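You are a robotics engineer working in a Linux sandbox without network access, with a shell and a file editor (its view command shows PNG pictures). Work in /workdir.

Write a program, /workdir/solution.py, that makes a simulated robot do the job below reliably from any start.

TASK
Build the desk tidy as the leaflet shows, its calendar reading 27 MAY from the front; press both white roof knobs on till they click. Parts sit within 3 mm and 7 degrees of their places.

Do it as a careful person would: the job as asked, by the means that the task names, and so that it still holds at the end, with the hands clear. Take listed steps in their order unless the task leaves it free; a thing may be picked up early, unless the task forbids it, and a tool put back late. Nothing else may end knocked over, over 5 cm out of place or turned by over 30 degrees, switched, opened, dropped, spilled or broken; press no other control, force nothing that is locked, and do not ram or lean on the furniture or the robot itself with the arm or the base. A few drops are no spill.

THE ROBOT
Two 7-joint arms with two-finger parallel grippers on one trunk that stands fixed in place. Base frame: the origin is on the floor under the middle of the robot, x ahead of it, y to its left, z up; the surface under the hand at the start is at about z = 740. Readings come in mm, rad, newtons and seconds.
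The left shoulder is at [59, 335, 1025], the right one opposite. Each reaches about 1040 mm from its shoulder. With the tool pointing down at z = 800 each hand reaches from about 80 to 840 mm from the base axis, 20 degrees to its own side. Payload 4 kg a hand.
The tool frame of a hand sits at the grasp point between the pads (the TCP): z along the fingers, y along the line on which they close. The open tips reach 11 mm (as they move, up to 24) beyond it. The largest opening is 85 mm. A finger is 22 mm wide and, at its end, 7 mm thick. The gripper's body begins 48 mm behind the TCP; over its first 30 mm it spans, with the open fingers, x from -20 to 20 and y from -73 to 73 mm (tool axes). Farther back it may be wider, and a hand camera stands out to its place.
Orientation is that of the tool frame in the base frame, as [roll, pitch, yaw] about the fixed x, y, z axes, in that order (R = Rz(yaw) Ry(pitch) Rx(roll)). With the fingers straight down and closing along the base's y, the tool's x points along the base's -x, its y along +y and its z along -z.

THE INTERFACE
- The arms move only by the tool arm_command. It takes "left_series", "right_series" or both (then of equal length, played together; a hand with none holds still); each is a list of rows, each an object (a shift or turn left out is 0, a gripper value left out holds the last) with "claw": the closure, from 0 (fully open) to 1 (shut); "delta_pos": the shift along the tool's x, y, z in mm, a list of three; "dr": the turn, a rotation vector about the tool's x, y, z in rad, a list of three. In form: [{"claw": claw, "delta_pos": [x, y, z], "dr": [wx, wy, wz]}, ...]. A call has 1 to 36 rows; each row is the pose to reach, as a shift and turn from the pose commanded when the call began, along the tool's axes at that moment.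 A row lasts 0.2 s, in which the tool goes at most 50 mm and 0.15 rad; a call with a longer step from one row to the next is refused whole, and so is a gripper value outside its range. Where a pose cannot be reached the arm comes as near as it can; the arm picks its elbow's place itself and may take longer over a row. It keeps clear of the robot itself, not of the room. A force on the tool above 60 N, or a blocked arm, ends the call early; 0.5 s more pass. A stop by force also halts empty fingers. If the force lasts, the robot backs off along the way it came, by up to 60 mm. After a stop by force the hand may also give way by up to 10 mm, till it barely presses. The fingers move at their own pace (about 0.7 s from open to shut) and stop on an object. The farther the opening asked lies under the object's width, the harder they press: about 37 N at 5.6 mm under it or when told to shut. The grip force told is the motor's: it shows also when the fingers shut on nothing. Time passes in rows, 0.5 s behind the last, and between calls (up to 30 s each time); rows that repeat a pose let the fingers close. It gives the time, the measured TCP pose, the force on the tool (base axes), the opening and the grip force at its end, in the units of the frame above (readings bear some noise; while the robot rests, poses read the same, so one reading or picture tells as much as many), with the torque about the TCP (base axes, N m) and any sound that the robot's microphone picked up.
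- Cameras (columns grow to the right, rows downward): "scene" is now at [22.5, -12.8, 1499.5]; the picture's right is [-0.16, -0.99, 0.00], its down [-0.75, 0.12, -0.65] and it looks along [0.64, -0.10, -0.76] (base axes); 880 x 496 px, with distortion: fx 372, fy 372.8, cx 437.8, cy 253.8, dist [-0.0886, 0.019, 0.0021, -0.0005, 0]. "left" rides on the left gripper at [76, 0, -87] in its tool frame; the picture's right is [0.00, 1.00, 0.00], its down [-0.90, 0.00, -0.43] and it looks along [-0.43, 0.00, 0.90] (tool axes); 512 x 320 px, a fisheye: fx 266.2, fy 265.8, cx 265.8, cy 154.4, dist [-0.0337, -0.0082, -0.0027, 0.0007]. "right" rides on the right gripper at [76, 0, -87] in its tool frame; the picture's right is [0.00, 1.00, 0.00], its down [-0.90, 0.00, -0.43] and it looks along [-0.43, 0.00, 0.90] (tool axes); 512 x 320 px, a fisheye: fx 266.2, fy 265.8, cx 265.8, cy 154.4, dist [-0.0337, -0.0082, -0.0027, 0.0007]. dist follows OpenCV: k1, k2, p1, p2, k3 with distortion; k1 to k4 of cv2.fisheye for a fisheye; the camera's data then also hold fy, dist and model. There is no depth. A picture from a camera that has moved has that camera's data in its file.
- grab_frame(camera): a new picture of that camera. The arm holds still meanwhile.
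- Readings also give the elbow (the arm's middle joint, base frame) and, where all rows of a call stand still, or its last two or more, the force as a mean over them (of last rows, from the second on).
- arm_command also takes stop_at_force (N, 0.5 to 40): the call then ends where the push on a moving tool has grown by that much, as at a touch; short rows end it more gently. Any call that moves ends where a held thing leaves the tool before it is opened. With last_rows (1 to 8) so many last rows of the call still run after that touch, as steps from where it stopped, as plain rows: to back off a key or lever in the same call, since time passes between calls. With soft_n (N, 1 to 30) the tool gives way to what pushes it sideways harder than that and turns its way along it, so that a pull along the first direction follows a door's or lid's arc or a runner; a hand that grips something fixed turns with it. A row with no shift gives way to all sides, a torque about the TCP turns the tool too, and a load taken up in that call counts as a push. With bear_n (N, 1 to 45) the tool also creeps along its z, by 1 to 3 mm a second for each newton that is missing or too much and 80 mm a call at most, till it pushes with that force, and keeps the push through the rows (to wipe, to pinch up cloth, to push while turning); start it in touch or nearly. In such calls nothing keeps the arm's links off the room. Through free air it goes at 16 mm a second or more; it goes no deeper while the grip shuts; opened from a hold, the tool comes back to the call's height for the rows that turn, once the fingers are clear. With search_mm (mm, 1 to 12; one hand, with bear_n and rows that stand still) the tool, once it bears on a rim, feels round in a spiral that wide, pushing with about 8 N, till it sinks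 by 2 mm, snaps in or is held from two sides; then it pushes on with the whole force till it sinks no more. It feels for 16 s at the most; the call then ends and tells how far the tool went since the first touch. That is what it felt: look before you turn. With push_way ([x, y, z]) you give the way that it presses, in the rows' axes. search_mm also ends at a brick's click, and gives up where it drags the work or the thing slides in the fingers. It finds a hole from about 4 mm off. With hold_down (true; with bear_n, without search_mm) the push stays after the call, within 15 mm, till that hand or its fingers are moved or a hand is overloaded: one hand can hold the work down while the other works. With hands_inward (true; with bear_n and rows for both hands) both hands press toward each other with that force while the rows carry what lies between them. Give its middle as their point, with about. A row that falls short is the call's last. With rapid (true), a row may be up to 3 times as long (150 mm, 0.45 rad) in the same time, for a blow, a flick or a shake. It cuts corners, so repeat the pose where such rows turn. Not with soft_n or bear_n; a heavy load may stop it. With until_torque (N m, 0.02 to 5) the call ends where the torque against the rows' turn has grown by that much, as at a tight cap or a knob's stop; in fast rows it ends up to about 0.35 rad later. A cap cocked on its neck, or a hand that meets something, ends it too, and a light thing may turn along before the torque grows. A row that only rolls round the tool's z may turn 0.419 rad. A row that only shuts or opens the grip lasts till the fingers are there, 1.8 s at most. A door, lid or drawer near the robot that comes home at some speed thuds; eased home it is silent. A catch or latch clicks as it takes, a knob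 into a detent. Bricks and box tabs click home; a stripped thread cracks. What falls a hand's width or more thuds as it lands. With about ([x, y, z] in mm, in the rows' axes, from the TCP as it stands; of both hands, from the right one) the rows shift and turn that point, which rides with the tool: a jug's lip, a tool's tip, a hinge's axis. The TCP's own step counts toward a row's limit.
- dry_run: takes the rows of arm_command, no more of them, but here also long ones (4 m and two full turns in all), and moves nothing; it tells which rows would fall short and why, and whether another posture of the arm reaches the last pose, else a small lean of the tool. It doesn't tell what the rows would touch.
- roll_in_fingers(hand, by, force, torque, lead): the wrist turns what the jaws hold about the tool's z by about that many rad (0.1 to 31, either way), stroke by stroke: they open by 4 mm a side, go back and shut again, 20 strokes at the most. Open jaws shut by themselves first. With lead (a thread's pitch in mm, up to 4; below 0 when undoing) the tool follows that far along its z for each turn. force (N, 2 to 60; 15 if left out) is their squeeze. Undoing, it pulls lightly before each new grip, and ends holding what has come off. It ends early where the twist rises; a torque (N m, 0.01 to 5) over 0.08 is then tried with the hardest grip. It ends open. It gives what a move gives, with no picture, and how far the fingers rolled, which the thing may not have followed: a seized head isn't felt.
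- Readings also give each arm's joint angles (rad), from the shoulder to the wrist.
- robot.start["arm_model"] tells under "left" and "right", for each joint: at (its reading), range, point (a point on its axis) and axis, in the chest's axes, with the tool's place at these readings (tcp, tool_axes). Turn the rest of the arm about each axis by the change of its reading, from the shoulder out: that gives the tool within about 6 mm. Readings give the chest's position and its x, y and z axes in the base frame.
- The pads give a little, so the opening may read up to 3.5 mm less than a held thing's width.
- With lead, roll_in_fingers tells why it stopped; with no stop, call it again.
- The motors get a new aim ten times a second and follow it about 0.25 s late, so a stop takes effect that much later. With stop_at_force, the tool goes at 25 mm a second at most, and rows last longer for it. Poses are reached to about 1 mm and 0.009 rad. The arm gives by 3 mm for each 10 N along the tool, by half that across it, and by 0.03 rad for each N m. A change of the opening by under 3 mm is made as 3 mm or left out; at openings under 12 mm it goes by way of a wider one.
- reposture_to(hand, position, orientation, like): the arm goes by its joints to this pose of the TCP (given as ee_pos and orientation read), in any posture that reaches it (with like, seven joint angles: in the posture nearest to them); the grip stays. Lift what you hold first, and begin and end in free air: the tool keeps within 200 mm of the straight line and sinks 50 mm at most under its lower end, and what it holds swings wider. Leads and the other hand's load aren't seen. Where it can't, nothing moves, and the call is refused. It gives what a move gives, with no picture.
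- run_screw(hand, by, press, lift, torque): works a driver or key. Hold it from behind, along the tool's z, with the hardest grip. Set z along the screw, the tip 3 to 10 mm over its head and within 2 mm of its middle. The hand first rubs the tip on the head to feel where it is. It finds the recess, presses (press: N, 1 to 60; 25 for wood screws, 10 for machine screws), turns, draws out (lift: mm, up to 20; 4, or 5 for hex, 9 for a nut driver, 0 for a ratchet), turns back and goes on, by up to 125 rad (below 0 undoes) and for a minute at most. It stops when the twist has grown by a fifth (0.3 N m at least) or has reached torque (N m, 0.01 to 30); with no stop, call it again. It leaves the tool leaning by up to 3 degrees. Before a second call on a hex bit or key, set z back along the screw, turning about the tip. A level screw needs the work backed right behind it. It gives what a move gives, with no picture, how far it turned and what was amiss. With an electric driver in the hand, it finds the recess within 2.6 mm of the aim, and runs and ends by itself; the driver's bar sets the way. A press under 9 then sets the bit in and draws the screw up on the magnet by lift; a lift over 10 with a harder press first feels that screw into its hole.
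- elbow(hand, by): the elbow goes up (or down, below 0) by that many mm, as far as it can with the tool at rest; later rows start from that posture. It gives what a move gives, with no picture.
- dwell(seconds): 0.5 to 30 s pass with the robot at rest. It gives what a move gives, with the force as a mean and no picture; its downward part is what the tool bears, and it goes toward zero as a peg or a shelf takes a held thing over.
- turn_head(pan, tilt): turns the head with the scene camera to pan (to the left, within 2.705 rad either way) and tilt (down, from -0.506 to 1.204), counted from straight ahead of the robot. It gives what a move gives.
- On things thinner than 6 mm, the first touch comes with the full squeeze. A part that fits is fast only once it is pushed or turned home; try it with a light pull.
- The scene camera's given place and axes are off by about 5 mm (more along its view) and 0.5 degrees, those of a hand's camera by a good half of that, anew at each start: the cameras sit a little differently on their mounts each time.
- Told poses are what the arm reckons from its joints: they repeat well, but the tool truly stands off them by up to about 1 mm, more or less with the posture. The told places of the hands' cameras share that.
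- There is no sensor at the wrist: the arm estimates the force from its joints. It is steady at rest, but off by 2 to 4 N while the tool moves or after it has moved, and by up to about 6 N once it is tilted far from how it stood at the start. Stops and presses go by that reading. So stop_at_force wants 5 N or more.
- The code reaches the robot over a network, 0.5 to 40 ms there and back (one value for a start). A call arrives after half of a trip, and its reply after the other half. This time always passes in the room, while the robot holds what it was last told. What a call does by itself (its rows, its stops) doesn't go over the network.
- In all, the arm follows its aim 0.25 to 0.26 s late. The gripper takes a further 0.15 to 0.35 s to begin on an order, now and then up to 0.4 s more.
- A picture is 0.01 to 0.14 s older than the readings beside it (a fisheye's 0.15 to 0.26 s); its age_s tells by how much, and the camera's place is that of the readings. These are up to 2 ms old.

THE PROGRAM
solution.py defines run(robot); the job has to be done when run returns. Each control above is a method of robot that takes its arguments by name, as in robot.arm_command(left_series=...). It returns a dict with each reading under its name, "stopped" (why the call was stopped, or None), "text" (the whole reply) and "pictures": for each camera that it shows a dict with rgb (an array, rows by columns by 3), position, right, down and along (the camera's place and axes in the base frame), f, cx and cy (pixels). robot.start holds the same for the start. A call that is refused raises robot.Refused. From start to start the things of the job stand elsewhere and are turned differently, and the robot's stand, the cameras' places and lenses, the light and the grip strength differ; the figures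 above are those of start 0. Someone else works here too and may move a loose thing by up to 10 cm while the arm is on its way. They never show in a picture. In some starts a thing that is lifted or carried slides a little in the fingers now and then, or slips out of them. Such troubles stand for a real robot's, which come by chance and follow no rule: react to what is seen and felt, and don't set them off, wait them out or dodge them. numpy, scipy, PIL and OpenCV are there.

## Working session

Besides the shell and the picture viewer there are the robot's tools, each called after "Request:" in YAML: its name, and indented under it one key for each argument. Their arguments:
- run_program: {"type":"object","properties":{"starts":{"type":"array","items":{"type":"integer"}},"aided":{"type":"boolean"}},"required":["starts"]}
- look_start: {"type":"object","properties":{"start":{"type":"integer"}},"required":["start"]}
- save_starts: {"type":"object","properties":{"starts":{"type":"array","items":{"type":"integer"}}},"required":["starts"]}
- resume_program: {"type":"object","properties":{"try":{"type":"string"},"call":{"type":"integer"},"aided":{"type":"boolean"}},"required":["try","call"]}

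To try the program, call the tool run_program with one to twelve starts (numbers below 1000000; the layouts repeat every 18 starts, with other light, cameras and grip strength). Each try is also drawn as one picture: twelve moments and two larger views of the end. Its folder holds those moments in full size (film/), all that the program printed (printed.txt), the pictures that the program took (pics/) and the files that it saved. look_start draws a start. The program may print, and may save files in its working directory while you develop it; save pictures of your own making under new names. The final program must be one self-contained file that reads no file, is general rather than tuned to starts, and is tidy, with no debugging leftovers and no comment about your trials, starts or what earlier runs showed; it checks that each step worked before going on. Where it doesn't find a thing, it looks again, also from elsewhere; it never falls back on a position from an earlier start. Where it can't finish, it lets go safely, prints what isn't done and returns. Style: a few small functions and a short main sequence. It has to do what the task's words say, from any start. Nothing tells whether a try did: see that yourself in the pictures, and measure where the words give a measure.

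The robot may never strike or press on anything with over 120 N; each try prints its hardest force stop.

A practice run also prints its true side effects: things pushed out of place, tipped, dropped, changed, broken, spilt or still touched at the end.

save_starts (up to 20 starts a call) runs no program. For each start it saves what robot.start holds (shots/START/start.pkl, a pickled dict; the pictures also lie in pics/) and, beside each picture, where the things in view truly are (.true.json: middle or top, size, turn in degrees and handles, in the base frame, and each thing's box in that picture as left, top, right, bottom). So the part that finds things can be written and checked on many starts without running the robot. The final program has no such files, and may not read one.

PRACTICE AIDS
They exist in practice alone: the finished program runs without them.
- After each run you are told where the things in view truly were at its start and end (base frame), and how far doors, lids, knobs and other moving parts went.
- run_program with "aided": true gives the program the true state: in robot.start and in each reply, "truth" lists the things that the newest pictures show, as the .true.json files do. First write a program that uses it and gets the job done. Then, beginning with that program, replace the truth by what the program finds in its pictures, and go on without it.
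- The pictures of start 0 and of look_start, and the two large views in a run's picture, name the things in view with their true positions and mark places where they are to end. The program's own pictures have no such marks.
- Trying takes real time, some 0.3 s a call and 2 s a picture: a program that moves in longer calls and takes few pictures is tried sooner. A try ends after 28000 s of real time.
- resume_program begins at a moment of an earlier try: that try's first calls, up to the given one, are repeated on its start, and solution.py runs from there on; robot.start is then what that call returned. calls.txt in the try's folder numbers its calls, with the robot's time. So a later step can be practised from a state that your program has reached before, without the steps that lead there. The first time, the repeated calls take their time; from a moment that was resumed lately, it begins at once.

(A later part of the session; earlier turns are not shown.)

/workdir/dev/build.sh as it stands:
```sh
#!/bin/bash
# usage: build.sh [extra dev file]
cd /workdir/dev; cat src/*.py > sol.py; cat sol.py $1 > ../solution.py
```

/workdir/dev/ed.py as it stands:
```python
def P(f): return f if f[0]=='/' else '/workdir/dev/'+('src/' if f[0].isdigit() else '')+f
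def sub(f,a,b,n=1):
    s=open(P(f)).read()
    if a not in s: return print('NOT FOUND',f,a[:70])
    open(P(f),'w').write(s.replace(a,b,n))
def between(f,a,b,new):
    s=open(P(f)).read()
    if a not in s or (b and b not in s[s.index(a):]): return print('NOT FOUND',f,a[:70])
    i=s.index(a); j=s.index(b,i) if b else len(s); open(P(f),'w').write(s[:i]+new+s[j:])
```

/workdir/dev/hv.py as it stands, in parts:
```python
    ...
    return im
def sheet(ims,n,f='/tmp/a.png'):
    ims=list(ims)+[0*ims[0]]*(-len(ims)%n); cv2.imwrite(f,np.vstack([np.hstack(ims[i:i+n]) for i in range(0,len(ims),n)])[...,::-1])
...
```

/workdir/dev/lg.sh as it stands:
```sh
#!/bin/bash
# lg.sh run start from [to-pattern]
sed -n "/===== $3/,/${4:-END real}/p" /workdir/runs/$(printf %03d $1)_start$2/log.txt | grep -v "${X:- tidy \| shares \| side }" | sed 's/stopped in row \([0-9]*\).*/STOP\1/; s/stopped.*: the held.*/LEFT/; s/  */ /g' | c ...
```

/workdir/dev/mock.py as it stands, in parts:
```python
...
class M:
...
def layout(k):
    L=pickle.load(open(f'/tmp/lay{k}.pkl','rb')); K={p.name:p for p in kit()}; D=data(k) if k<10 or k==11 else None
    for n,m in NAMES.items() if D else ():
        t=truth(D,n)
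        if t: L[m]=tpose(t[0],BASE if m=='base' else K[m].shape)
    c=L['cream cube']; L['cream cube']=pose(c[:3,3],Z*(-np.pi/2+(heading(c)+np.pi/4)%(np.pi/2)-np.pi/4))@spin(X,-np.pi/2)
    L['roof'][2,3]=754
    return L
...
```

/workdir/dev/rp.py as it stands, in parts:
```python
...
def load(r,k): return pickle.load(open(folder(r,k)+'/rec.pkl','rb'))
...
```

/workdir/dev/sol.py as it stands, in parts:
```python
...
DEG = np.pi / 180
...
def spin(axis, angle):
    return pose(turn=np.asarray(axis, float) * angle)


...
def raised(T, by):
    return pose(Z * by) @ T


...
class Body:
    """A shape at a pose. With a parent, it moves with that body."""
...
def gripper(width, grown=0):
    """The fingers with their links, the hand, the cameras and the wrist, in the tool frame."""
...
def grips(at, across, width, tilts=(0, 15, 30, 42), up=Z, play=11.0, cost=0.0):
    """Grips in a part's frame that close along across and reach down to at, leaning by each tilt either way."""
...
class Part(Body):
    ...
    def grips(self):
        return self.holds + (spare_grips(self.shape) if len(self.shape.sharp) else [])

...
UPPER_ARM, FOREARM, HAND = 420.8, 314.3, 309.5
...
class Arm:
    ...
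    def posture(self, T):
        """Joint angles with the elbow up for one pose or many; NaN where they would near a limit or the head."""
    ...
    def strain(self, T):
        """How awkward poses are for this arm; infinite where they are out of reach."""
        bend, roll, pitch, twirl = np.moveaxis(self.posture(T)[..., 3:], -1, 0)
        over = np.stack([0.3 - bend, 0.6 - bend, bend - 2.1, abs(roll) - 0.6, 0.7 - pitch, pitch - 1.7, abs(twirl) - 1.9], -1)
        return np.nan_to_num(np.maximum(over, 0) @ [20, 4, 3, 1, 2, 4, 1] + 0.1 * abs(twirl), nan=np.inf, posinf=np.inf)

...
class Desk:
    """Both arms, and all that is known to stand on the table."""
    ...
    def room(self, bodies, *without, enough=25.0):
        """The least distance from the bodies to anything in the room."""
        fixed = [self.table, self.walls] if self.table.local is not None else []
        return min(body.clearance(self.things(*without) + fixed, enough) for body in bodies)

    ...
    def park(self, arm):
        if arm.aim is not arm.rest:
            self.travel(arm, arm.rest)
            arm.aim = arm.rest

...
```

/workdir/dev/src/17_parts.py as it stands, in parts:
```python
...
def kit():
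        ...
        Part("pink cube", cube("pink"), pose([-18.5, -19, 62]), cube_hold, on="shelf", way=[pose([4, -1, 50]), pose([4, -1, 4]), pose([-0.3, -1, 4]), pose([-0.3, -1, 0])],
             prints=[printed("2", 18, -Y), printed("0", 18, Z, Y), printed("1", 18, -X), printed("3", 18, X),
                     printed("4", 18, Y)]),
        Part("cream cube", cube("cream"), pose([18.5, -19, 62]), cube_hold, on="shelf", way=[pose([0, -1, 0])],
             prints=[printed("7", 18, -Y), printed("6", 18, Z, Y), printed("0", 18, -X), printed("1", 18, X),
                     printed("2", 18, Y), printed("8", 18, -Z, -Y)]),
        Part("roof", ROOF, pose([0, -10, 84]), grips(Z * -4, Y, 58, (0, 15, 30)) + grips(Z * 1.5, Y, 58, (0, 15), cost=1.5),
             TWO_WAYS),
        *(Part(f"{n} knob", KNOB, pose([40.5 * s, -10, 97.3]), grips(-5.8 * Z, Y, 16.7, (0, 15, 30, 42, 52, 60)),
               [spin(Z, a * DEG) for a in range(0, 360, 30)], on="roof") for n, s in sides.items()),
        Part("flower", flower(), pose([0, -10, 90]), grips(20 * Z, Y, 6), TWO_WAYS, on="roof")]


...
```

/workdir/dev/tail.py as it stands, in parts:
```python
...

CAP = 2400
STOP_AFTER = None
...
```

```bash
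cd /workdir/dev; cat > t21.py <<'E'
from mock import *
import mock
lay=layout(12); m=M(12); d=Desk(m); m.desk=d
for a in d.arms: d.park(a)
for n,T in lay.items(): (d.parts[n] if n in d.parts else getattr(d,n)).local=T
p=d.parts['left knob']; print(p.T[:3,3], d.table.T[:3,3])
a=d.arms[1]; print(a.shoulder)
for t in (42,48,52,56,60,64):
  best=[]
  for h in range(0,360,5):
    for g in grips(-5.8*Z,Y,16.7,(t,)):
        T=p.T@spin(Z,h*DEG)@g.T
        w=T[:3,3]-HAND*T[:3,2]
        best.append((np.linalg.norm(w-a.shoulder),h,a.strain(T),a.strain(raised(T,70)),a.posture(T),d.room([Body(gripper(33),T)],p), T[:3,0]))
  best.sort(key=lambda b:b[0]); print(t,*best[0]); print(t,*best[1]);print(t,*best[2])
E
python3 t21.py; python3 -c "
from rp import *
s,_=load(19,48); print([(j['range']) for j in s['arm_model']['right']['joints']] if 'joints' in s['arm_model']['right'] else s['arm_model']['right'])"
```

```text
[1043.4 -429.6  747.3] [750.4  -36.17 740.  ]
[  60.3 -330.  1024.9]
42 772.8272815095797 0 inf inf [nan nan nan nan nan nan nan] 2.2438358756465213 [-0.74  0.05 -0.67]
42 772.8272815095797 0 inf inf [nan nan nan nan nan nan nan] 2.2438358756465213 [ 0.74 -0.05  0.67]
42 772.8272815095797 180 inf inf [nan nan nan nan nan nan nan] 2.243835875646436 [ 0.74 -0.05  0.67]
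48 750.2503067602444 0 inf inf [nan nan nan nan nan nan nan] -2.9240660546646 [-0.67  0.05 -0.74]
48 750.2503067602444 0 inf inf [nan nan nan nan nan nan nan] 2.170005383594706 [ 0.67 -0.05  0.74]
48 750.2503067602444 180 inf inf [nan nan nan nan nan nan nan] 2.170005383594706 [ 0.67 -0.05  0.74]
52 737.2460130558414 0 inf inf [nan nan nan nan nan nan nan] -11.848533760648145 [-0.61  0.04 -0.79]
52 737.2460130558414 0 inf inf [nan nan nan nan nan nan nan] 2.1166690483481325 [ 0.61 -0.04  0.79]
52 737.2460130558414 180 inf inf [nan nan nan nan nan nan nan] 2.1166690483481325 [ 0.61 -0.04  0.79]
56 726.0674351024676 0 inf inf [nan nan nan nan nan nan nan] -12.576943969992712 [-0.56  0.04 -0.83]
56 726.0674351024676 0 1.959036952232527 1.5374443388471617 [-0.11  1.56  0.    0.32  0.12  0.29 -0.14] 2.060340772088825 [ 0.56 -0.04  0.83]
56 726.0674351024676 180 1.959036952232527 1.5374443388471617 [-0.11  1.56  0.    0.32  0.12  0.29 -0.14] 2.060340772088761 [ 0.56 -0.04  0.83]
60 716.8619870710471 180 inf inf [nan nan nan nan nan nan nan] 2.0012949805167644 [ 0.5  -0.03  0.87]
60 716.8619870710471 180 inf inf [nan nan nan nan nan nan nan] -14.663163219219825 [-0.5   0.03 -0.87]
60 716.8619870710472 0 inf inf [nan nan nan nan nan nan nan] -14.663163219219811 [-0.5   0.03 -0.87]
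64 709.7589256613645 0 inf inf [nan nan nan nan nan nan nan] -9.442295381872285 [-0.44  0.03 -0.9 ]
64 709.7589256613645 0 inf inf [nan nan nan nan nan nan nan] 1.9398193387930505 [ 0.44 -0.03  0.9 ]
64 709.7589256613645 180 inf inf [nan nan nan nan nan nan nan] 1.9398193387930505 [ 0.44 -0.03  0.9 ]
{'at': [-0.50999, 0.52238, -1.16902, 1.41284, 0.47857, 1.51268, 2.50699], 'range': [[-3.05433, 3.05433], [-2.19911, 2.19911], [-3.05433, 3.05433], [0.03491, 2.53073], [-3.05433, 3.05433], [-2.04204, 2.04204], [-3.05433, 3.05433]], 'point': [[60.0, -330.0, -128.4], [57.4, -334.7, 0.0], [145.9, -391.5, 182.3], [234.3, -438.1, 367.6], [398.7, -310.1, 358.8], [483.8, -247.3, 352.8], [484.0, -247.1, 185.3]], 'axis': [[0.0, 0.0, 1.0], [0.4882, 0.8727, 0.0], [-0.4354, 0.2436, -0.8666], [-0.5052, 0.7307, 0.4592], [-0.8043, -0.5915, 0.0563], [-0.5925, 0.8056, -0.0006], [-0.0018, -0.0006, 1.0]], 'slides': [False, False, False, False, False, False, False], 'tcp': [484.2, -247.0, 43.3], 'tool_axes': [[-1.0, 0.0004, -0.0018], [0.0004, 1.0, 0.0006], [0.0018, 0.0006, -1.0]]}
```

```bash
cd /workdir/dev; python3 - <<'E'
from ed import *
sub('17_parts.py','(0, 15, 30, 42, 52, 60)','(0, 15, 30, 42, 50, 55)')
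E
./build.sh; ONLY="left knob,right knob,flower" python3 mock.py MISHAP,plan,travel 12
```

```text
   plan back wall left slack 6.0 w 6 final True tilts [16. 15.]
   plan left knob right slack 0.0 w 16.7 final True tilts [55. 55.]
   NO WATCHER left knob
   plan right knob right slack 0.0 w 16.7 final True tilts [30. 30.]
   NO WATCHER right knob
12 OK sim 253 calls 137
```

```bash
cd /workdir/dev; sed -i 's/^CAP = 2400/CAP = 2600/' tail.py; ./build.sh
```

```text
(no output)
```

Request:
run_program:
  starts: [40,41,43,44,45,47,52,54,56,64,66,67]
  aided: true

```text
start 40: the program ran to its end; ended at 1443 s after 954 calls; force stops 0; side effects: none; picture: runs/020_start40/film.png
truly, at the start (base frame, mm): desk tidy base middle [624.0, 13.0, 746.0], turned -81.0 degrees; tidy back wall middle [786.0, 60.0, 783.0], turned -78.0 degrees; tall inner wall middle [745.0, 372.0, 798.0], turned -84.0 degrees; tall inner wall middle [759.0, 246.0, 798.0], turned -84.0 degrees; end wall middle [734.0, 462.0, 783.0], turned -84.0 degrees; end wall middle [749.0, 331.0, 783.0], turned -84.0 degrees; front panel middle [646.0, 421.0, 779.0], turned 96.0 degrees; front panel middle [658.0, 321.0, 779.0], turned -84.0 degrees; pen divider middle [754.0, 287.0, 779.0], turned -84.0 degrees; pen divider middle [739.0, 418.0, 779.0], turned -84.0 degrees; little drawer middle [458.0, 14.0, 752.0], turned -85.0 degrees; calendar shelf middle [860.0, -344.0, 761.0], turned 125.0 degrees; green month bar middle [720.0, -215.0, 752.0], turned -112.0 degrees; blue month bar middle [571.0, -247.0, 752.0], turned -152.0 degrees; white month bar middle [689.0, -387.0, 752.0], turned 116.0 degrees; pink date cube middle [777.0, -490.0, 758.0], turned -145.0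 degrees
truly, at the end (base frame, mm): desk tidy base middle [577.0, 12.0, 746.0], turned -91.0 degrees; tidy back wall middle [601.0, 12.0, 784.0], turned -91.0 degrees; tall inner wall middle [577.0, 50.0, 799.0], turned -92.0 degrees; tall inner wall middle [576.0, -25.0, 799.0], turned -92.0 degrees; end wall middle [578.0, 121.0, 784.0], turned -92.0 degrees; end wall middle [574.0, -96.0, 784.0], turned -91.0 degrees; front panel middle [553.0, 94.0, 788.0], turned 89.0 degrees; front panel middle [550.0, -68.0, 788.0], turned -91.0 degrees; pen divider middle [575.0, -62.0, 788.0], turned -91.0 degrees; pen divider middle [578.0, 87.0, 788.0], turned -92.0 degrees; little drawer middle [563.0, 13.0, 765.0], turned -91.0 degrees; calendar shelf middle [568.0, 13.0, 796.0], turned -92.0 degrees; white month bar middle [546.0, 14.0, 791.0], turned -92.0 degrees; pink date cube middle [558.0, 32.0, 815.0], turned -92.0 degrees; cream date cube middle [557.0, -5.0, 815.0], turned -92.0 degrees; tidy roof middle [567.0, 13.0, 840.0], turned 89.0 degrees

start 41: the program ran to its end; ended at 1498 s after 963 calls; force stops 0; side effects: none; picture: runs/020_start41/film.png
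truly, at the start (base frame, mm): desk tidy base middle [540.0, -95.0, 746.0], turned -130.0 degrees; tidy back wall middle [740.0, -86.0, 783.0], turned -88.0 degrees; tall inner wall middle [695.0, 256.0, 798.0], turned -81.0 degrees; tall inner wall middle [715.0, 131.0, 798.0], turned -81.0 degrees; end wall middle [680.0, 345.0, 783.0], turned -81.0 degrees; end wall middle [701.0, 215.0, 783.0], turned -81.0 degrees; front panel middle [594.0, 300.0, 779.0], turned 99.0 degrees; front panel middle [610.0, 201.0, 779.0], turned -81.0 degrees; pen divider middle [709.0, 171.0, 779.0], turned -81.0 degrees; pen divider middle [687.0, 302.0, 779.0], turned -81.0 degrees; little drawer middle [544.0, -582.0, 752.0], turned -173.0 degrees; calendar shelf middle [667.0, -615.0, 757.0], turned 6.0 degrees; green month bar middle [341.0, -507.0, 746.0], turned -85.0 degrees; blue month bar middle [872.0, -293.0, 746.0], turned 180.0 degrees; white month bar middle [870.0, -524.0, 746.0], turned -17.0 degrees; pink date cube middle [409.0, -395.0, 758.0], turned -95.0 degrees
truly, at the end (base frame, mm): desk tidy base middle [482.0, -1.0, 746.0], turned -90.0 degrees; tidy back wall middle [506.0, 0.0, 784.0], turned 90.0 degrees; tall inner wall middle [481.0, 37.0, 799.0], turned -90.0 degrees; tall inner wall middle [481.0, -38.0, 799.0], turned -90.0 degrees; end wall middle [481.0, 108.0, 784.0], turned -90.0 degrees; end wall middle [482.0, -109.0, 784.0], turned -90.0 degrees; front panel middle [456.0, 80.0, 788.0], turned 90.0 degrees; front panel middle [456.0, -81.0, 788.0], turned -90.0 degrees; pen divider middle [482.0, -75.0, 788.0], turned -90.0 degrees; pen divider middle [481.0, 74.0, 788.0], turned -90.0 degrees; little drawer middle [468.0, -1.0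, 765.0], turned -90.0 degrees; calendar shelf middle [474.0, -1.0, 796.0], turned -90.0 degrees; white month bar middle [451.0, 0.0, 791.0], turned -90.0 degrees; pink date cube middle [463.0, 18.0, 815.0], turned -90.0 degrees; cream date cube middle [462.0, -18.0, 815.0], turned -90.0 degrees; tidy roof middle [472.0, -1.0, 840.0], turned 90.0 degrees

start 43: the program ran to its end; ended at 1389 s after 913 calls; force stops 0; side effects: none; picture: runs/020_start43/film.png
truly, at the start (base frame, mm): desk tidy base middle [479.0, 92.0, 746.0], turned -177.0 degrees; tidy back wall middle [687.0, 47.0, 783.0], turned -93.0 degrees; tall inner wall middle [593.0, 407.0, 798.0], turned -64.0 degrees; tall inner wall middle [648.0, 293.0, 798.0], turned -64.0 degrees; end wall middle [553.0, 488.0, 783.0], turned -64.0 degrees; end wall middle [611.0, 370.0, 783.0], turned -64.0 degrees; front panel middle [484.0, 420.0, 779.0], turned 116.0 degrees; front panel middle [528.0, 330.0, 779.0], turned -64.0 degrees; pen divider middle [630.0, 330.0, 779.0], turned -64.0 degrees; pen divider middle [573.0, 449.0, 779.0], turned -64.0 degrees; little drawer middle [567.0, -213.0, 758.0], turned -82.0 degrees; calendar shelf middle [513.0, -37.0, 757.0], turned -161.0 degrees; green month bar middle [501.0, -469.0, 746.0], turned 113.0 degrees; blue month bar middle [531.0, -137.0, 752.0], turned -1.0 degrees; white month bar middle [725.0, -264.0, 749.0], turned -4.0 degrees; pink date cube middle [416.0, -337.0, 761.0], turned 34.0 degrees
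truly, at the end (base frame, mm): desk tidy base middle [396.0, 58.0, 746.0], turned -98.0 degrees; tidy back wall middle [420.0, 55.0, 784.0], turned -98.0 degrees; tall inner wall middle [400.0, 95.0, 799.0], turned -98.0 degrees; tall inner wall middle [390.0, 21.0, 799.0], turned -99.0 degrees; end wall middle [410.0, 165.0, 784.0], turned -98.0 degrees; end wall middle [380.0, -50.0, 784.0], turned -98.0 degrees; front panel middle [382.0, 142.0, 788.0], turned 82.0 degrees; front panel middle [359.0, -18.0, 788.0], turned -98.0 degrees; pen divider middle [385.0, -16.0, 788.0], turned -98.0 degrees; pen divider middle [405.0, 132.0, 788.0], turned -98.0 degrees; little drawer middle [380.0, 60.0, 765.0], turned -99.0 degrees; calendar shelf middle [387.0, 59.0, 796.0], turned -98.0 degrees; white month bar middle [365.0, 62.0, 791.0], turned -97.0 degrees; pink date cube middle [379.0, 79.0, 815.0], turned -98.0 degrees; cream date cube middle [375.0, 43.0, 815.0], turned -99.0 degrees; tidy roof middle [386.0, 59.0, 840.0], turned -98.0 degrees
drawer: the fingers missed it

start 44: the program ran to its end; ended at 1433 s after 912 calls; force stops 0; side effects: none; picture: runs/020_start44/film.png
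truly, at the start (base frame, mm): desk tidy base middle [472.0, 37.0, 746.0], turned -138.0 degrees; tidy back wall middle [728.0, 64.0, 783.0], turned -88.0 degrees; tall inner wall middle [572.0, 398.0, 798.0], turned -107.0 degrees; tall inner wall middle [535.0, 277.0, 798.0], turned -107.0 degrees; end wall middle [599.0, 485.0, 783.0], turned -107.0 degrees; end wall middle [560.0, 359.0, 783.0], turned -107.0 degrees; front panel middle [502.0, 482.0, 779.0], turned 73.0 degrees; front panel middle [472.0, 387.0, 779.0], turned -107.0 degrees; pen divider middle [547.0, 317.0, 779.0], turned -107.0 degrees; pen divider middle [586.0, 443.0, 779.0], turned -107.0 degrees; little drawer middle [627.0, -247.0, 758.0], turned -155.0 degrees; calendar shelf middle [498.0, -448.0, 757.0], turned -11.0 degrees; green month bar middle [744.0, -415.0, 746.0], turned 107.0 degrees; blue month bar middle [446.0, -255.0, 746.0], turned -55.0 degrees; white month bar middle [496.0, -327.0, 749.0], turned -157.0 degrees; pink date cube middle [564.0, -124.0, 764.0], turned 33.0 degrees
truly, at the end (base frame, mm): desk tidy base middle [460.0, 15.0, 746.0], turned -98.0 degrees; tidy back wall middle [484.0, 12.0, 784.0], turned 82.0 degrees; tall inner wall middle [464.0, 53.0, 799.0], turned -98.0 degrees; tall inner wall middle [454.0, -22.0, 799.0], turned -99.0 degrees; end wall middle [475.0, 123.0, 784.0], turned -98.0 degrees; end wall middle [444.0, -92.0, 784.0], turned -98.0 degrees; front panel middle [446.0, 99.0, 788.0], turned 82.0 degrees; front panel middle [423.0, -61.0, 788.0], turned -99.0 degrees; pen divider middle [449.0, -58.0, 788.0], turned -98.0 degrees; pen divider middle [470.0, 89.0, 788.0], turned -98.0 degrees; little drawer middle [444.0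, 18.0, 765.0], turned -99.0 degrees; calendar shelf middle [451.0, 17.0, 796.0], turned -98.0 degrees; white month bar middle [428.0, 20.0, 791.0], turned -99.0 degrees; pink date cube middle [443.0, 37.0, 815.0], turned -99.0 degrees; cream date cube middle [438.0, 1.0, 815.0], turned -100.0 degrees; tidy roof middle [450.0, 17.0, 840.0], turned 81.0 degrees

start 45: the program ran to its end; ended at 1512 s after 958 calls; force stops 0; side effects: none; picture: runs/020_start45/film.png
truly, at the start (base frame, mm): desk tidy base middle [551.0, 13.0, 746.0], turned -90.0 degrees; tidy back wall middle [662.0, -5.0, 783.0], turned -95.0 degrees; tall inner wall middle [661.0, 347.0, 798.0], turned -86.0 degrees; tall inner wall middle [669.0, 221.0, 798.0], turned -86.0 degrees; end wall middle [655.0, 438.0, 783.0], turned -86.0 degrees; end wall middle [663.0, 306.0, 783.0], turned -86.0 degrees; front panel middle [565.0, 401.0, 779.0], turned 94.0 degrees; front panel middle [571.0, 301.0, 779.0], turned -86.0 degrees; pen divider middle [666.0, 262.0, 779.0], turned -86.0 degrees; pen divider middle [657.0, 394.0, 779.0], turned -86.0 degrees; little drawer middle [373.0, -62.0, 752.0], turned 46.0 degrees; calendar shelf middle [845.0, -238.0, 757.0], turned -82.0 degrees; green month bar middle [404.0, -191.0, 746.0], turned 153.0 degrees; blue month bar middle [429.0, 20.0, 746.0], turned -7.0 degrees; white month bar middle [553.0, -216.0, 752.0], turned 156.0 degrees; pink date cube middle [685.0, -477.0, 758.0], turned -95.0 degrees
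truly, at the end (base frame, mm): desk tidy base middle [553.0, 13.0, 746.0], turned -90.0 degrees; tidy back wall middle [578.0, 13.0, 784.0], turned -90.0 degrees; tall inner wall middle [553.0, 51.0, 799.0], turned -90.0 degrees; tall inner wall middle [553.0, -25.0, 799.0], turned -90.0 degrees; end wall middle [552.0, 122.0, 784.0], turned -90.0 degrees; end wall middle [553.0, -95.0, 784.0], turned -90.0 degrees; front panel middle [527.0, 94.0, 788.0], turned 90.0 degrees; front panel middle [528.0, -67.0, 788.0], turned -90.0 degrees; pen divider middle [553.0, -61.0, 788.0], turned -90.0 degrees; pen divider middle [553.0, 88.0, 788.0], turned -90.0 degrees; little drawer middle [539.0, 13.0, 765.0], turned -90.0 degrees; calendar shelf middle [545.0, 13.0, 796.0], turned -90.0 degrees; white month bar middle [522.0, 13.0, 791.0], turned -90.0 degrees; pink date cube middle [534.0, 33.0, 815.0], turned -90.0 degrees; cream date cube middle [535.0, -5.0, 815.0], turned -90.0 degrees; tidy roof middle [544.0, 13.0, 840.0], turned -90.0 degrees
shelf: the fingers missed it

start 47: the program ran to its end; ended at 1586 s after 1033 calls; force stops 0; side effects: none; picture: runs/020_start47/film.png
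truly, at the start (base frame, mm): desk tidy base middle [449.0, 40.0, 746.0], turned 11.0 degrees; tidy back wall middle [725.0, -14.0, 783.0], turned -91.0 degrees; tall inner wall middle [601.0, 304.0, 798.0], turned -110.0 degrees; tall inner wall middle [558.0, 185.0, 798.0], turned -110.0 degrees; end wall middle [631.0, 390.0, 783.0], turned -110.0 degrees; end wall middle [587.0, 266.0, 783.0], turned -110.0 degrees; front panel middle [534.0, 392.0, 779.0], turned 70.0 degrees; front panel middle [501.0, 298.0, 779.0], turned -110.0 degrees; pen divider middle [572.0, 224.0, 779.0], turned -110.0 degrees; pen divider middle [617.0, 348.0, 779.0], turned -110.0 degrees; little drawer middle [887.0, -512.0, 752.0], turned -25.0 degrees; calendar shelf middle [665.0, -469.0, 761.0], turned -8.0 degrees; green month bar middle [362.0, -221.0, 746.0], turned 81.0 degrees; blue month bar middle [576.0, -77.0, 746.0], turned 2.0 degrees; white month bar middle [639.0, -265.0, 752.0], turned -168.0 degrees; pink date cube middle [479.0, -431.0, 758.0], turned 133.0 degrees
truly, at the end (base frame, mm): desk tidy base middle [425.0, 17.0, 746.0], turned -88.0 degrees; tidy back wall middle [449.0, 18.0, 784.0], turned 92.0 degrees; tall inner wall middle [423.0, 55.0, 799.0], turned -89.0 degrees; tall inner wall middle [425.0, -21.0, 799.0], turned -88.0 degrees; end wall middle [421.0, 125.0, 784.0], turned -89.0 degrees; end wall middle [428.0, -92.0, 784.0], turned -88.0 degrees; front panel middle [397.0, 97.0, 788.0], turned 92.0 degrees; front panel middle [402.0, -65.0, 788.0], turned -88.0 degrees; pen divider middle [426.0, -58.0, 788.0], turned -88.0 degrees; pen divider middle [422.0, 92.0, 788.0], turned -89.0 degrees; little drawer middle [410.0, 16.0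, 765.0], turned -88.0 degrees; calendar shelf middle [416.0, 17.0, 796.0], turned -88.0 degrees; white month bar middle [394.0, 16.0, 791.0], turned -88.0 degrees; pink date cube middle [405.0, 35.0, 815.0], turned -89.0 degrees; cream date cube middle [406.0, -2.0, 815.0], turned -88.0 degrees; tidy roof middle [416.0, 16.0, 840.0], turned 92.0 degrees
white bar: it does not go in; trying again

start 52: the program ran to its end; ended at 150 s after 58 calls; force stops 0; side effects: none; picture: runs/020_start52/film.png
truly, at the start (base frame, mm): desk tidy base middle [452.0, 224.0, 746.0], turned 59.0 degrees; tidy back wall middle [792.0, 81.0, 783.0], turned -86.0 degrees; tall inner wall middle [735.0, 416.0, 798.0], turned -76.0 degrees; tall inner wall middle [766.0, 293.0, 798.0], turned -76.0 degrees; end wall middle [712.0, 504.0, 783.0], turned -76.0 degrees; end wall middle [745.0, 376.0, 783.0], turned -76.0 degrees; front panel middle [631.0, 451.0, 779.0], turned 104.0 degrees; front panel middle [656.0, 354.0, 779.0], turned -76.0 degrees; pen divider middle [756.0, 333.0, 779.0], turned -76.0 degrees; pen divider middle [723.0, 461.0, 779.0], turned -76.0 degrees; little drawer middle [678.0, -252.0, 758.0], turned 28.0 degrees; calendar shelf middle [478.0, -206.0, 757.0], turned 10.0 degrees; green month bar middle [598.0, -103.0, 752.0], turned 167.0 degrees; blue month bar middle [592.0, 79.0, 746.0], turned 96.0 degrees; white month bar middle [893.0, -235.0, 746.0], turned 150.0 degrees; pink date cube middle [816.0, -282.0, 764.0], turned 77.0 degrees
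truly, at the end (base frame, mm): desk tidy base middle [452.0, 224.0, 746.0], turned 59.0 degrees; tidy back wall middle [792.0, 81.0, 783.0], turned -86.0 degrees; tall inner wall middle [735.0, 416.0, 798.0], turned -76.0 degrees; tall inner wall middle [766.0, 293.0, 798.0], turned -76.0 degrees; end wall middle [712.0, 504.0, 783.0], turned -76.0 degrees; end wall middle [745.0, 376.0, 783.0], turned -76.0 degrees; front panel middle [631.0, 451.0, 779.0], turned 104.0 degrees; front panel middle [656.0, 354.0, 779.0], turned -76.0 degrees; pen divider middle [756.0, 333.0, 779.0], turned -76.0 degrees; pen divider middle [723.0, 461.0, 779.0], turned -76.0 degrees; little drawer middle [678.0, -252.0, 758.0], turned 28.0 degrees; calendar shelf middle [478.0, -206.0, 757.0], turned 10.0 degrees; green month bar middle [598.0, -103.0, 752.0], turned 167.0 degrees; blue month bar middle [592.0, 79.0, 746.0], turned 96.0 degrees; white month bar middle [893.0, -235.0, 746.0], turned 150.0 degrees; pink date cube middle [816.0, -282.0, 764.0], turned 77.0 degrees
Stopped: the base is not to be found
Not done: back wall, left tall wall, right tall wall, left end wall, right end wall, left front panel, right front panel, left divider, right divider, drawer, shelf, green bar, blue bar, white bar, pink cube, cream cube, roof, left knob, right knob, flower

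start 54: the program ran to its end; ended at 2495 s after 1319 calls; force stops 0; side effects: none; picture: runs/020_start54/film.png
truly, at the start (base frame, mm): desk tidy base middle [582.0, -36.0, 746.0], turned 154.0 degrees; tidy back wall middle [788.0, -48.0, 783.0], turned -88.0 degrees; tall inner wall middle [735.0, 291.0, 798.0], turned -78.0 degrees; tall inner wall middle [762.0, 167.0, 798.0], turned -78.0 degrees; end wall middle [716.0, 380.0, 783.0], turned -78.0 degrees; end wall middle [744.0, 251.0, 783.0], turned -78.0 degrees; front panel middle [632.0, 330.0, 779.0], turned 102.0 degrees; front panel middle [654.0, 232.0, 779.0], turned -78.0 degrees; pen divider middle [753.0, 208.0, 779.0], turned -78.0 degrees; pen divider middle [725.0, 337.0, 779.0], turned -78.0 degrees; little drawer middle [474.0, -411.0, 752.0], turned 178.0 degrees; calendar shelf middle [436.0, -309.0, 757.0], turned 172.0 degrees; green month bar middle [495.0, -209.0, 746.0], turned -139.0 degrees; blue month bar middle [776.0, -400.0, 752.0], turned -6.0 degrees; white month bar middle [749.0, -456.0, 752.0], turned -179.0 degrees; pink date cube middle [616.0, -178.0, 758.0], turned -104.0 degrees
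truly, at the end (base frame, mm): desk tidy base middle [486.0, 13.0, 746.0], turned -96.0 degrees; tidy back wall middle [510.0, 10.0, 784.0], turned -96.0 degrees; tall inner wall middle [489.0, 50.0, 799.0], turned -96.0 degrees; tall inner wall middle [481.0, -25.0, 799.0], turned -96.0 degrees; end wall middle [497.0, 121.0, 784.0], turned -97.0 degrees; end wall middle [473.0, -95.0, 784.0], turned -96.0 degrees; front panel middle [469.0, 96.0, 788.0], turned 84.0 degrees; front panel middle [452.0, -65.0, 788.0], turned -96.0 degrees; pen divider middle [477.0, -62.0, 788.0], turned 84.0 degrees; pen divider middle [493.0, 87.0, 788.0], turned -97.0 degrees; little drawer middle [471.0, 14.0, 765.0], turned -96.0 degrees; calendar shelf middle [478.0, 13.0, 796.0], turned -96.0 degrees; white month bar middle [456.0, 17.0, 791.0], turned -96.0 degrees; pink date cube middle [469.0, 33.0, 815.0], turned -96.0 degrees; cream date cube middle [465.0, -5.0, 815.0], turned -96.0 degrees; tidy roof middle [476.0, 13.0, 840.0], turned -96.0 degrees
left end wall: it slipped out of the fingers
left end wall: the right arm has no free way
roof: there is no way to grip it as it lies
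Stopped: the left knob is not to be found
Not done: left knob, right knob, flower

start 56: the program ran to its end; ended at 1391 s after 890 calls; force stops 0; side effects: none; picture: runs/020_start56/film.png
truly, at the start (base frame, mm): desk tidy base middle [695.0, -43.0, 746.0], turned -89.0 degrees; tidy back wall middle [790.0, 13.0, 783.0], turned -91.0 degrees; tall inner wall middle [682.0, 284.0, 798.0], turned -93.0 degrees; tall inner wall middle [677.0, 157.0, 798.0], turned -93.0 degrees; end wall middle [686.0, 374.0, 783.0], turned -93.0 degrees; end wall middle [681.0, 242.0, 783.0], turned -93.0 degrees; front panel middle [593.0, 348.0, 779.0], turned 87.0 degrees; front panel middle [589.0, 248.0, 779.0], turned -93.0 degrees; pen divider middle [679.0, 199.0, 779.0], turned -93.0 degrees; pen divider middle [685.0, 330.0, 779.0], turned -93.0 degrees; little drawer middle [514.0, -97.0, 752.0], turned -12.0 degrees; calendar shelf middle [475.0, -279.0, 757.0], turned 91.0 degrees; green month bar middle [817.0, -557.0, 746.0], turned 126.0 degrees; blue month bar middle [458.0, 51.0, 746.0], turned -124.0 degrees; white month bar middle [518.0, -518.0, 746.0], turned -154.0 degrees; pink date cube middle [667.0, -332.0, 764.0], turned -174.0 degrees
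truly, at the end (base frame, mm): desk tidy base middle [629.0, -30.0, 746.0], turned -89.0 degrees; tidy back wall middle [653.0, -30.0, 784.0], turned -89.0 degrees; tall inner wall middle [628.0, 8.0, 799.0], turned -90.0 degrees; tall inner wall middle [629.0, -68.0, 799.0], turned -90.0 degrees; end wall middle [627.0, 78.0, 784.0], turned -90.0 degrees; end wall middle [630.0, -139.0, 784.0], turned -89.0 degrees; front panel middle [602.0, 51.0, 788.0], turned 91.0 degrees; front panel middle [604.0, -111.0, 788.0], turned -89.0 degrees; pen divider middle [630.0, -105.0, 788.0], turned -89.0 degrees; pen divider middle [628.0, 44.0, 788.0], turned -90.0 degrees; little drawer middle [614.0, -30.0, 765.0], turned -90.0 degrees; calendar shelf middle [621.0, -30.0, 796.0], turned -89.0 degrees; white month bar middle [599.0, -31.0, 791.0], turned -89.0 degrees; pink date cube middle [610.0, -11.0, 815.0], turned -90.0 degrees; cream date cube middle [610.0, -49.0, 815.0], turned -90.0 degrees; tidy roof middle [619.0, -30.0, 840.0], turned -90.0 degrees
roof: there is no way to grip it as it lies

start 64: the program ran to its end; ended at 2378 s after 1325 calls; force stops 0; side effects: none; picture: runs/020_start64/film.png
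truly, at the start (base frame, mm): desk tidy base middle [360.0, 64.0, 746.0], turned 12.0 degrees; tidy back wall middle [666.0, -59.0, 783.0], turned -67.0 degrees; tall inner wall middle [516.0, 313.0, 798.0], turned -105.0 degrees; tall inner wall middle [484.0, 191.0, 798.0], turned -105.0 degrees; end wall middle [539.0, 401.0, 783.0], turned -105.0 degrees; end wall middle [505.0, 274.0, 783.0], turned -105.0 degrees; front panel middle [442.0, 395.0, 779.0], turned 75.0 degrees; front panel middle [417.0, 298.0, 779.0], turned -105.0 degrees; pen divider middle [494.0, 231.0, 779.0], turned -105.0 degrees; pen divider middle [528.0, 359.0, 779.0], turned -105.0 degrees; little drawer middle [683.0, -483.0, 758.0], turned -25.0 degrees; calendar shelf middle [491.0, -82.0, 757.0], turned -6.0 degrees; green month bar middle [368.0, -192.0, 746.0], turned -117.0 degrees; blue month bar middle [554.0, -36.0, 746.0], turned -91.0 degrees; white month bar middle [587.0, -408.0, 752.0], turned 17.0 degrees; pink date cube middle [482.0, -271.0, 763.0], turned 35.0 degrees
truly, at the end (base frame, mm): desk tidy base middle [382.0, 14.0, 746.0], turned -98.0 degrees; tidy back wall middle [406.0, 10.0, 784.0], turned -99.0 degrees; tall inner wall middle [387.0, 51.0, 799.0], turned -99.0 degrees; tall inner wall middle [375.0, -23.0, 799.0], turned -99.0 degrees; end wall middle [397.0, 121.0, 784.0], turned -99.0 degrees; end wall middle [365.0, -93.0, 784.0], turned -98.0 degrees; front panel middle [368.0, 98.0, 788.0], turned 81.0 degrees; front panel middle [345.0, -62.0, 788.0], turned -98.0 degrees; pen divider middle [370.0, -60.0, 788.0], turned -98.0 degrees; pen divider middle [392.0, 88.0, 788.0], turned -99.0 degrees; little drawer middle [367.0,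 16.0, 765.0], turned -99.0 degrees; calendar shelf middle [373.0, 16.0, 796.0], turned -99.0 degrees; white month bar middle [350.0, 19.0, 791.0], turned -100.0 degrees; pink date cube middle [365.0, 36.0, 815.0], turned -99.0 degrees; cream date cube middle [359.0, -1.0, 815.0], turned -99.0 degrees; tidy roof middle [373.0, 15.0, 840.0], turned -99.0 degrees

start 66: the program ran to its end; ended at 2607 s after 1344 calls; force stops 0; side effects: none; picture: runs/020_start66/film.png
truly, at the start (base frame, mm): desk tidy base middle [572.0, -19.0, 746.0], turned -30.0 degrees; tidy back wall middle [809.0, 41.0, 783.0], turned -81.0 degrees; tall inner wall middle [684.0, 307.0, 798.0], turned -89.0 degrees; tall inner wall middle [687.0, 181.0, 798.0], turned -89.0 degrees; end wall middle [682.0, 398.0, 783.0], turned -89.0 degrees; end wall middle [685.0, 266.0, 783.0], turned -89.0 degrees; front panel middle [591.0, 365.0, 779.0], turned 91.0 degrees; front panel middle [593.0, 265.0, 779.0], turned -89.0 degrees; pen divider middle [686.0, 222.0, 779.0], turned -89.0 degrees; pen divider middle [683.0, 354.0, 779.0], turned -89.0 degrees; little drawer middle [751.0, -388.0, 758.0], turned -20.0 degrees; calendar shelf middle [560.0, -210.0, 757.0], turned -133.0 degrees; green month bar middle [668.0, -377.0, 752.0], turned -52.0 degrees; blue month bar middle [444.0, -353.0, 746.0], turned -146.0 degrees; white month bar middle [541.0, -392.0, 746.0], turned -121.0 degrees; pink date cube middle [754.0, -573.0, 758.0], turned 31.0 degrees
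truly, at the end (base frame, mm): desk tidy base middle [477.0, 4.0, 746.0], turned -90.0 degrees; tidy back wall middle [501.0, 5.0, 784.0], turned -90.0 degrees; tall inner wall middle [475.0, 42.0, 799.0], turned -90.0 degrees; tall inner wall middle [476.0, -34.0, 799.0], turned -89.0 degrees; end wall middle [475.0, 113.0, 784.0], turned -90.0 degrees; end wall middle [476.0, -104.0, 784.0], turned -90.0 degrees; front panel middle [450.0, 85.0, 788.0], turned 90.0 degrees; front panel middle [451.0, -77.0, 788.0], turned -90.0 degrees; pen divider middle [476.0, -70.0, 788.0], turned -89.0 degrees; pen divider middle [475.0, 79.0, 788.0], turned -90.0 degrees; little drawer middle [462.0, 5.0, 765.0], turned -90.0 degrees; calendar shelf middle [468.0, 5.0, 796.0], turned -90.0 degrees; white month bar middle [446.0, 6.0, 791.0], turned -90.0 degrees; pink date cube middle [457.0, 24.0, 815.0], turned -90.0 degrees; cream date cube middle [457.0, -15.0, 815.0], turned -89.0 degrees; tidy roof middle [467.0, 4.0, 840.0], turned -90.0 degrees
roof: there is no way to grip it as it lies
left knob: there is no way to grip it as it lies
left knob: there is no way to grip it as it lies
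left knob: there is no way to grip it as it lies
left knob: there is no way to grip it as it lies
left knob: there is no way to grip it as it lies
Stopped: the left knob is not to be found
Not done: left knob, right knob, flower

start 67: the program ran to its end; ended at 221 s after 126 calls; force stops 0; side effects: none; picture: runs/020_start67/film.png
truly, at the start (base frame, mm): desk tidy base middle [629.0, 85.0, 746.0], turned 93.0 degrees; tidy back wall middle [763.0, 77.0, 783.0], turned -89.0 degrees; tall inner wall middle [698.0, 402.0, 798.0], turned -104.0 degrees; tall inner wall middle [668.0, 279.0, 798.0], turned -104.0 degrees; end wall middle [720.0, 490.0, 783.0], turned -104.0 degrees; end wall middle [688.0, 362.0, 783.0], turned -104.0 degrees; front panel middle [623.0, 482.0, 779.0], turned 76.0 degrees; front panel middle [599.0, 385.0, 779.0], turned -104.0 degrees; pen divider middle [678.0, 319.0, 779.0], turned -104.0 degrees; pen divider middle [709.0, 447.0, 779.0], turned -104.0 degrees; little drawer middle [717.0, -461.0, 752.0], turned 2.0 degrees; calendar shelf middle [490.0, -256.0, 757.0], turned -7.0 degrees; green month bar middle [461.0, 53.0, 746.0], turned -68.0 degrees; blue month bar middle [395.0, -107.0, 746.0], turned -179.0 degrees; white month bar middle [822.0, -270.0, 752.0], turned -124.0 degrees; pink date cube middle [511.0, -463.0, 758.0], turned -171.0 degrees
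truly, at the end (base frame, mm): desk tidy base middle [629.0, 85.0, 746.0], turned 93.0 degrees; tidy back wall middle [810.0, 81.0, 751.0], turned -89.0 degrees; tall inner wall middle [698.0, 402.0, 798.0], turned -104.0 degrees; tall inner wall middle [668.0, 279.0, 798.0], turned -104.0 degrees; end wall middle [720.0, 490.0, 783.0], turned -104.0 degrees; end wall middle [688.0, 362.0, 783.0], turned -104.0 degrees; front panel middle [623.0, 482.0, 779.0], turned 76.0 degrees; front panel middle [599.0, 385.0, 779.0], turned -104.0 degrees; pen divider middle [678.0, 319.0, 779.0], turned -104.0 degrees; pen divider middle [709.0, 447.0, 779.0], turned -104.0 degrees; little drawer middle [717.0, -461.0, 752.0], turned 2.0 degrees; calendar shelf middle [490.0, -256.0, 757.0], turned -7.0 degrees; green month bar middle [461.0, 53.0, 746.0], turned -68.0 degrees; blue month bar middle [395.0, -107.0, 746.0], turned -179.0 degrees; white month bar middle [822.0, -270.0, 752.0], turned -124.0 degrees; pink date cube middle [511.0, -463.0, 758.0], turned -171.0 degrees
back wall: it slipped out of the fingers
back wall: there is no way to grip it as it lies
back wall: there is no way to grip it as it lies
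back wall: there is no way to grip it as it lies
back wall: there is no way to grip it as it lies
back wall: there is no way to grip it as it lies
back wall: there is no way to grip it as it lies
back wall: there is no way to grip it as it lies
back wall: there is no way to grip it as it lies
back wall: there is no way to grip it as it lies
back wall: there is no way to grip it as it lies
back wall: there is no way to grip it as it lies
Stopped: the back wall would not go in its place
Not done: back wall, left tall wall, right tall wall, left end wall, right end wall, left front panel, right front panel, left divider, right divider, drawer, shelf, green bar, blue bar, white bar, pink cube, cream cube, roof, left knob, right knob, flower
```

```bash
cd /workdir/dev; for s in 40 41 43 44 45 47 56 64; do echo "--- $s"; X=" tidy \| hole \| plan " ./lg.sh 20 $s "left knob" | cut -c1-110 | grep -v "settle\|blobs\|locate" | head -24; done
```

```text
--- 40
--- 41
--- 43
--- 44
--- 45
--- 47
--- 56
--- 64sed: can't read /workdir/runs/020_start40/log.txt: No such file or directory
sed: can't read /workdir/runs/020_start41/log.txt: No such file or directory
sed: can't read /workdir/runs/020_start43/log.txt: No such file or directory
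sed: can't read /workdir/runs/020_start44/log.txt: No such file or directory
sed: can't read /workdir/runs/020_start45/log.txt: No such file or directory
sed: can't read /workdir/runs/020_start47/log.txt: No such file or directory
sed: can't read /workdir/runs/020_start56/log.txt: No such file or directory
sed: can't read /workdir/runs/020_start64/log.txt: No such file or directory
```

```bash
cd /workdir/dev; cut -c1-150 ../runs/020_start52/log.txt; X=zzz ./lg.sh 20 67 "back wall" | head -40
```

```text
cut: ../runs/020_start52/log.txt: No such file or directory
sed: can't read /workdir/runs/020_start67/log.txt: No such file or directory
```

```bash
cd /workdir/dev; cat build.sh; ls ../runs/020_start52 ../runs/020_start52/pics | head -40; tail -5 ../runs/020_start52/solution.py; ls ../runs/020_start54/pics | wc -l; head -30 ../runs/020_start52/calls.txt | cut -c1-250
```

```text
#!/bin/bash
# usage: build.sh [extra dev file]
cd /workdir/dev; cat src/*.py > sol.py; cat sol.py $1 > ../solution.py
../runs/020_start52:
calls.txt
film
film.png
pics
printed.txt
solution.py

../runs/020_start52/pics:
000_left.json
000_left.png
000_right.json
000_right.png
000_scene.json
000_scene.png
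006_scene.json
006_scene.png
010_left.json
010_left.png
014_left.json
014_left.png
018_left.json
018_left.png
022_left.json
022_left.png
026_left.json
026_left.png
030_scene.json
030_scene.png
034_left.json
034_left.png
038_left.json
038_left.png
042_left.json
042_left.png
046_left.json
046_left.png
050_left.json
050_left.png
054_scene.json
        build(desk)
    except (Trouble, robot.Refused) as why:
        print("Stopped:", why)
        print("Not done:", ", ".join(part.name for part in desk.parts.values() if not part.placed))
    withdraw(desk)
630
1 6.9 s reposture_to
2 13.3 s reposture_to
3 14.6 s turn_head
4 14.6 s grab_frame
5 37.8 s reposture_to
6 38.8 s dwell
7 38.8 s grab_frame
8 43.3 s reposture_to
9 44.3 s dwell
10 44.4 s grab_frame
11 47.5 s reposture_to
12 48.6 s dwell
13 48.6 s grab_frame
14 53.0 s reposture_to
15 54.0 s dwell
16 54.0 s grab_frame
17 59.7 s reposture_to
18 60.7 s dwell
19 60.8 s grab_frame
20 67.0 s reposture_to
21 68.1 s turn_head
22 68.1 s grab_frame
23 78.0 s reposture_to
24 79.0 s dwell
25 79.0 s grab_frame
26 83.5 s reposture_to
27 84.6 s dwell
28 84.6 s grab_frame
29 87.8 s reposture_to
30 88.8 s dwell
```

```bash
cd /workdir/dev; sed -i 's/cat sol.py $1 >/cat sol.py ${1:-tail.py} >/' build.sh; cat > cs2.py <<'E'
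# contact sheet of a run's pictures: cs2.py run start from to [step] [cols]
import sys,glob,cv2,numpy as np,os
r,k,a,b=map(int,sys.argv[1:5]); step=int(sys.argv[5]) if len(sys.argv)>5 else 1; cols=int(sys.argv[6]) if len(sys.argv)>6 else 4
fs=sorted((int(os.path.basename(f).split('_')[0]),f) for f in glob.glob(f'/workdir/runs/{r:03d}_start{k}/pics/*.png'))
fs=[(i,f) for i,f in fs if a<=i<=b][::step]; w=1600//cols; h=w*5//8; ims=[]
for i,f in fs[:48]:
    im=cv2.resize(cv2.imread(f),(w,h),interpolation=cv2.INTER_AREA); cv2.putText(im,os.path.basename(f)[:-4],(3,14),0,.5,(0,255,255),1); ims.append(im)
ims+=[np.zeros((h,w,3),np.uint8)]*(-len(ims)%cols)
cv2.imwrite('/tmp/a.png',np.vstack([np.hstack(ims[i:i+cols]) for i in range(0,len(ims),cols)])); print(len(fs))
E
rm -f /tmp/a.png; python3 cs2.py 20 52 1 60; cat ../runs/020_start52/pics/010_left.json | tr -d ' \n' | cut -c1-600
```

```text
14
{"position":[765.0,237.9,908.0],"right":[0.8671,0.4981,0.0047],"down":[0.3309,-0.5831,0.742],"along":[0.3723,-0.6418,-0.6704],"f":266.2,"cx":265.8,"cy":154.4,"fy":265.8,"dist":[-0.0337,-0.0082,-0.0027,0.0007],"model":"fisheye","age_s":0.222}
```

View /tmp/a.png

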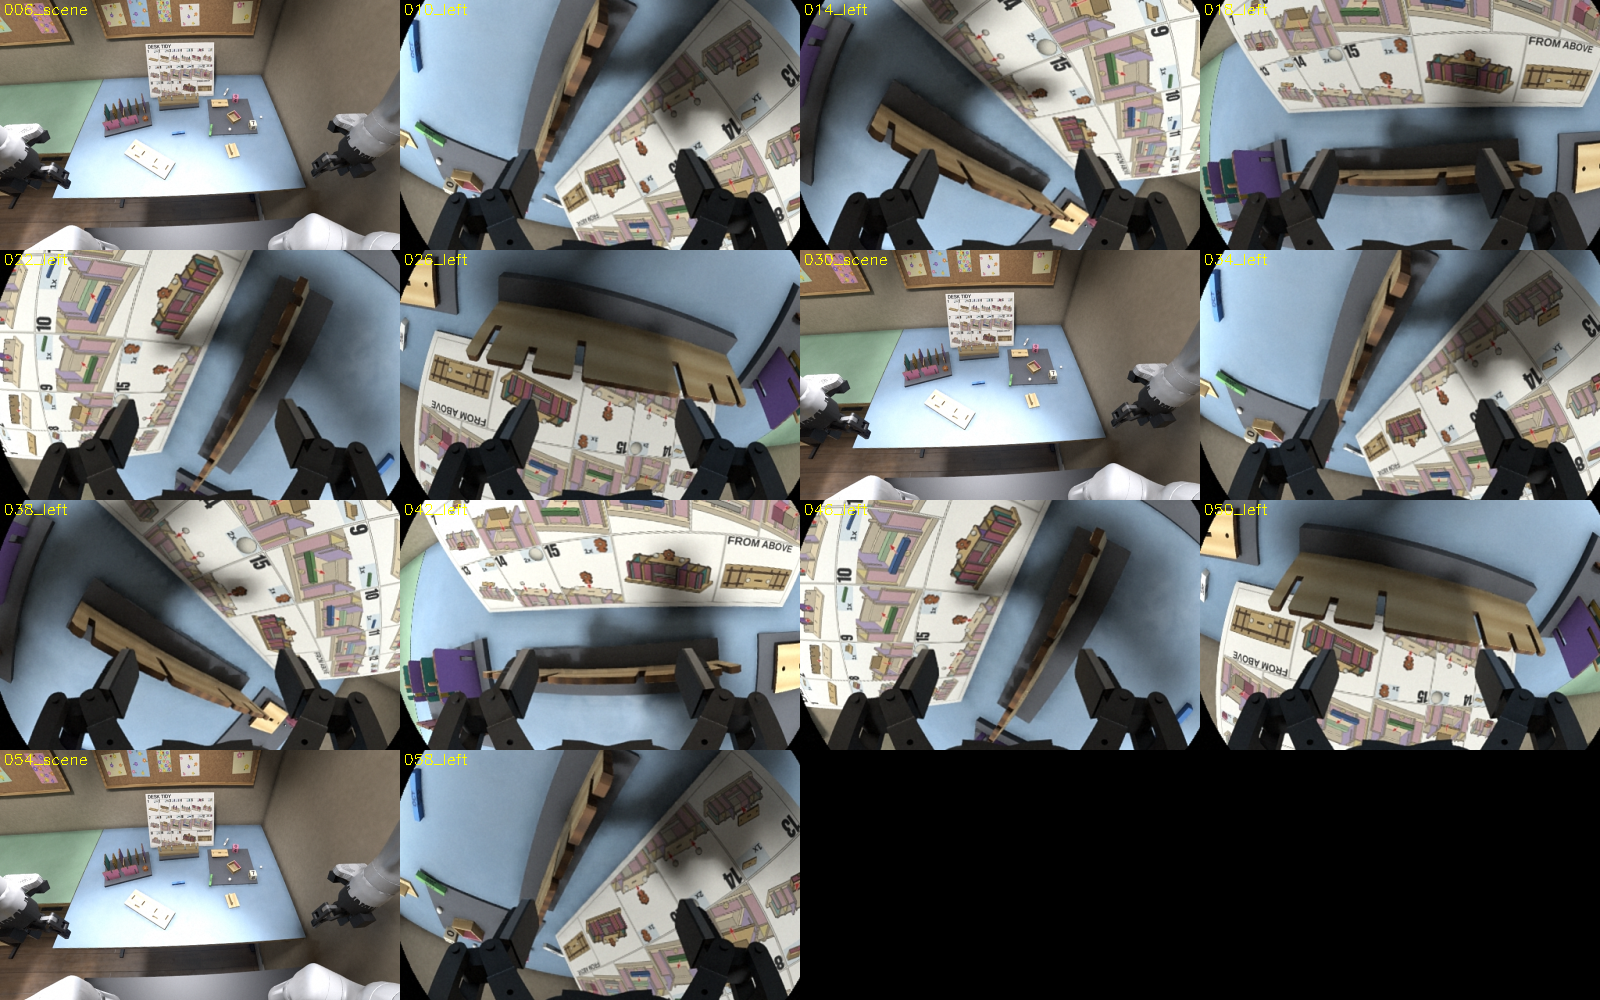

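```bash
cd /workdir/dev; rm -f /tmp/a.png; python3 cs2.py 20 67 40 130; sed -n 36,75p ../runs/020_start67/calls.txt | tr '\n' ';' | cut -c1-1200
```

```text
24
36 100.7 s grab_frame;37 111.7 s reposture_to;38 112.7 s dwell;39 112.8 s grab_frame;40 113.7 s arm_command;41 114.8 s dwell;42 114.8 s grab_frame;43 120.0 s reposture_to;44 125.0 s reposture_to;45 126.0 s dwell;46 126.0 s grab_frame;47 127.4 s arm_command;48 129.7 s arm_command;49 131.0 s arm_command;50 132.1 s arm_command;51 133.3 s arm_command;52 134.9 s arm_command;53 137.4 s reposture_to;54 138.4 s dwell;55 138.5 s grab_frame;56 140.0 s reposture_to;57 141.0 s dwell;58 141.0 s grab_frame;59 148.4 s reposture_to;60 149.4 s dwell;61 149.5 s grab_frame;62 154.4 s reposture_to;63 155.4 s dwell;64 155.5 s grab_frame;65 160.7 s reposture_to;66 161.7 s dwell;67 161.7 s grab_frame;68 162.7 s arm_command;69 163.7 s dwell;70 163.8 s grab_frame;71 166.2 s reposture_to;72 167.2 s dwell;73 167.3 s grab_frame;74 168.2 s arm_command;75 169.3 s dwell;
```

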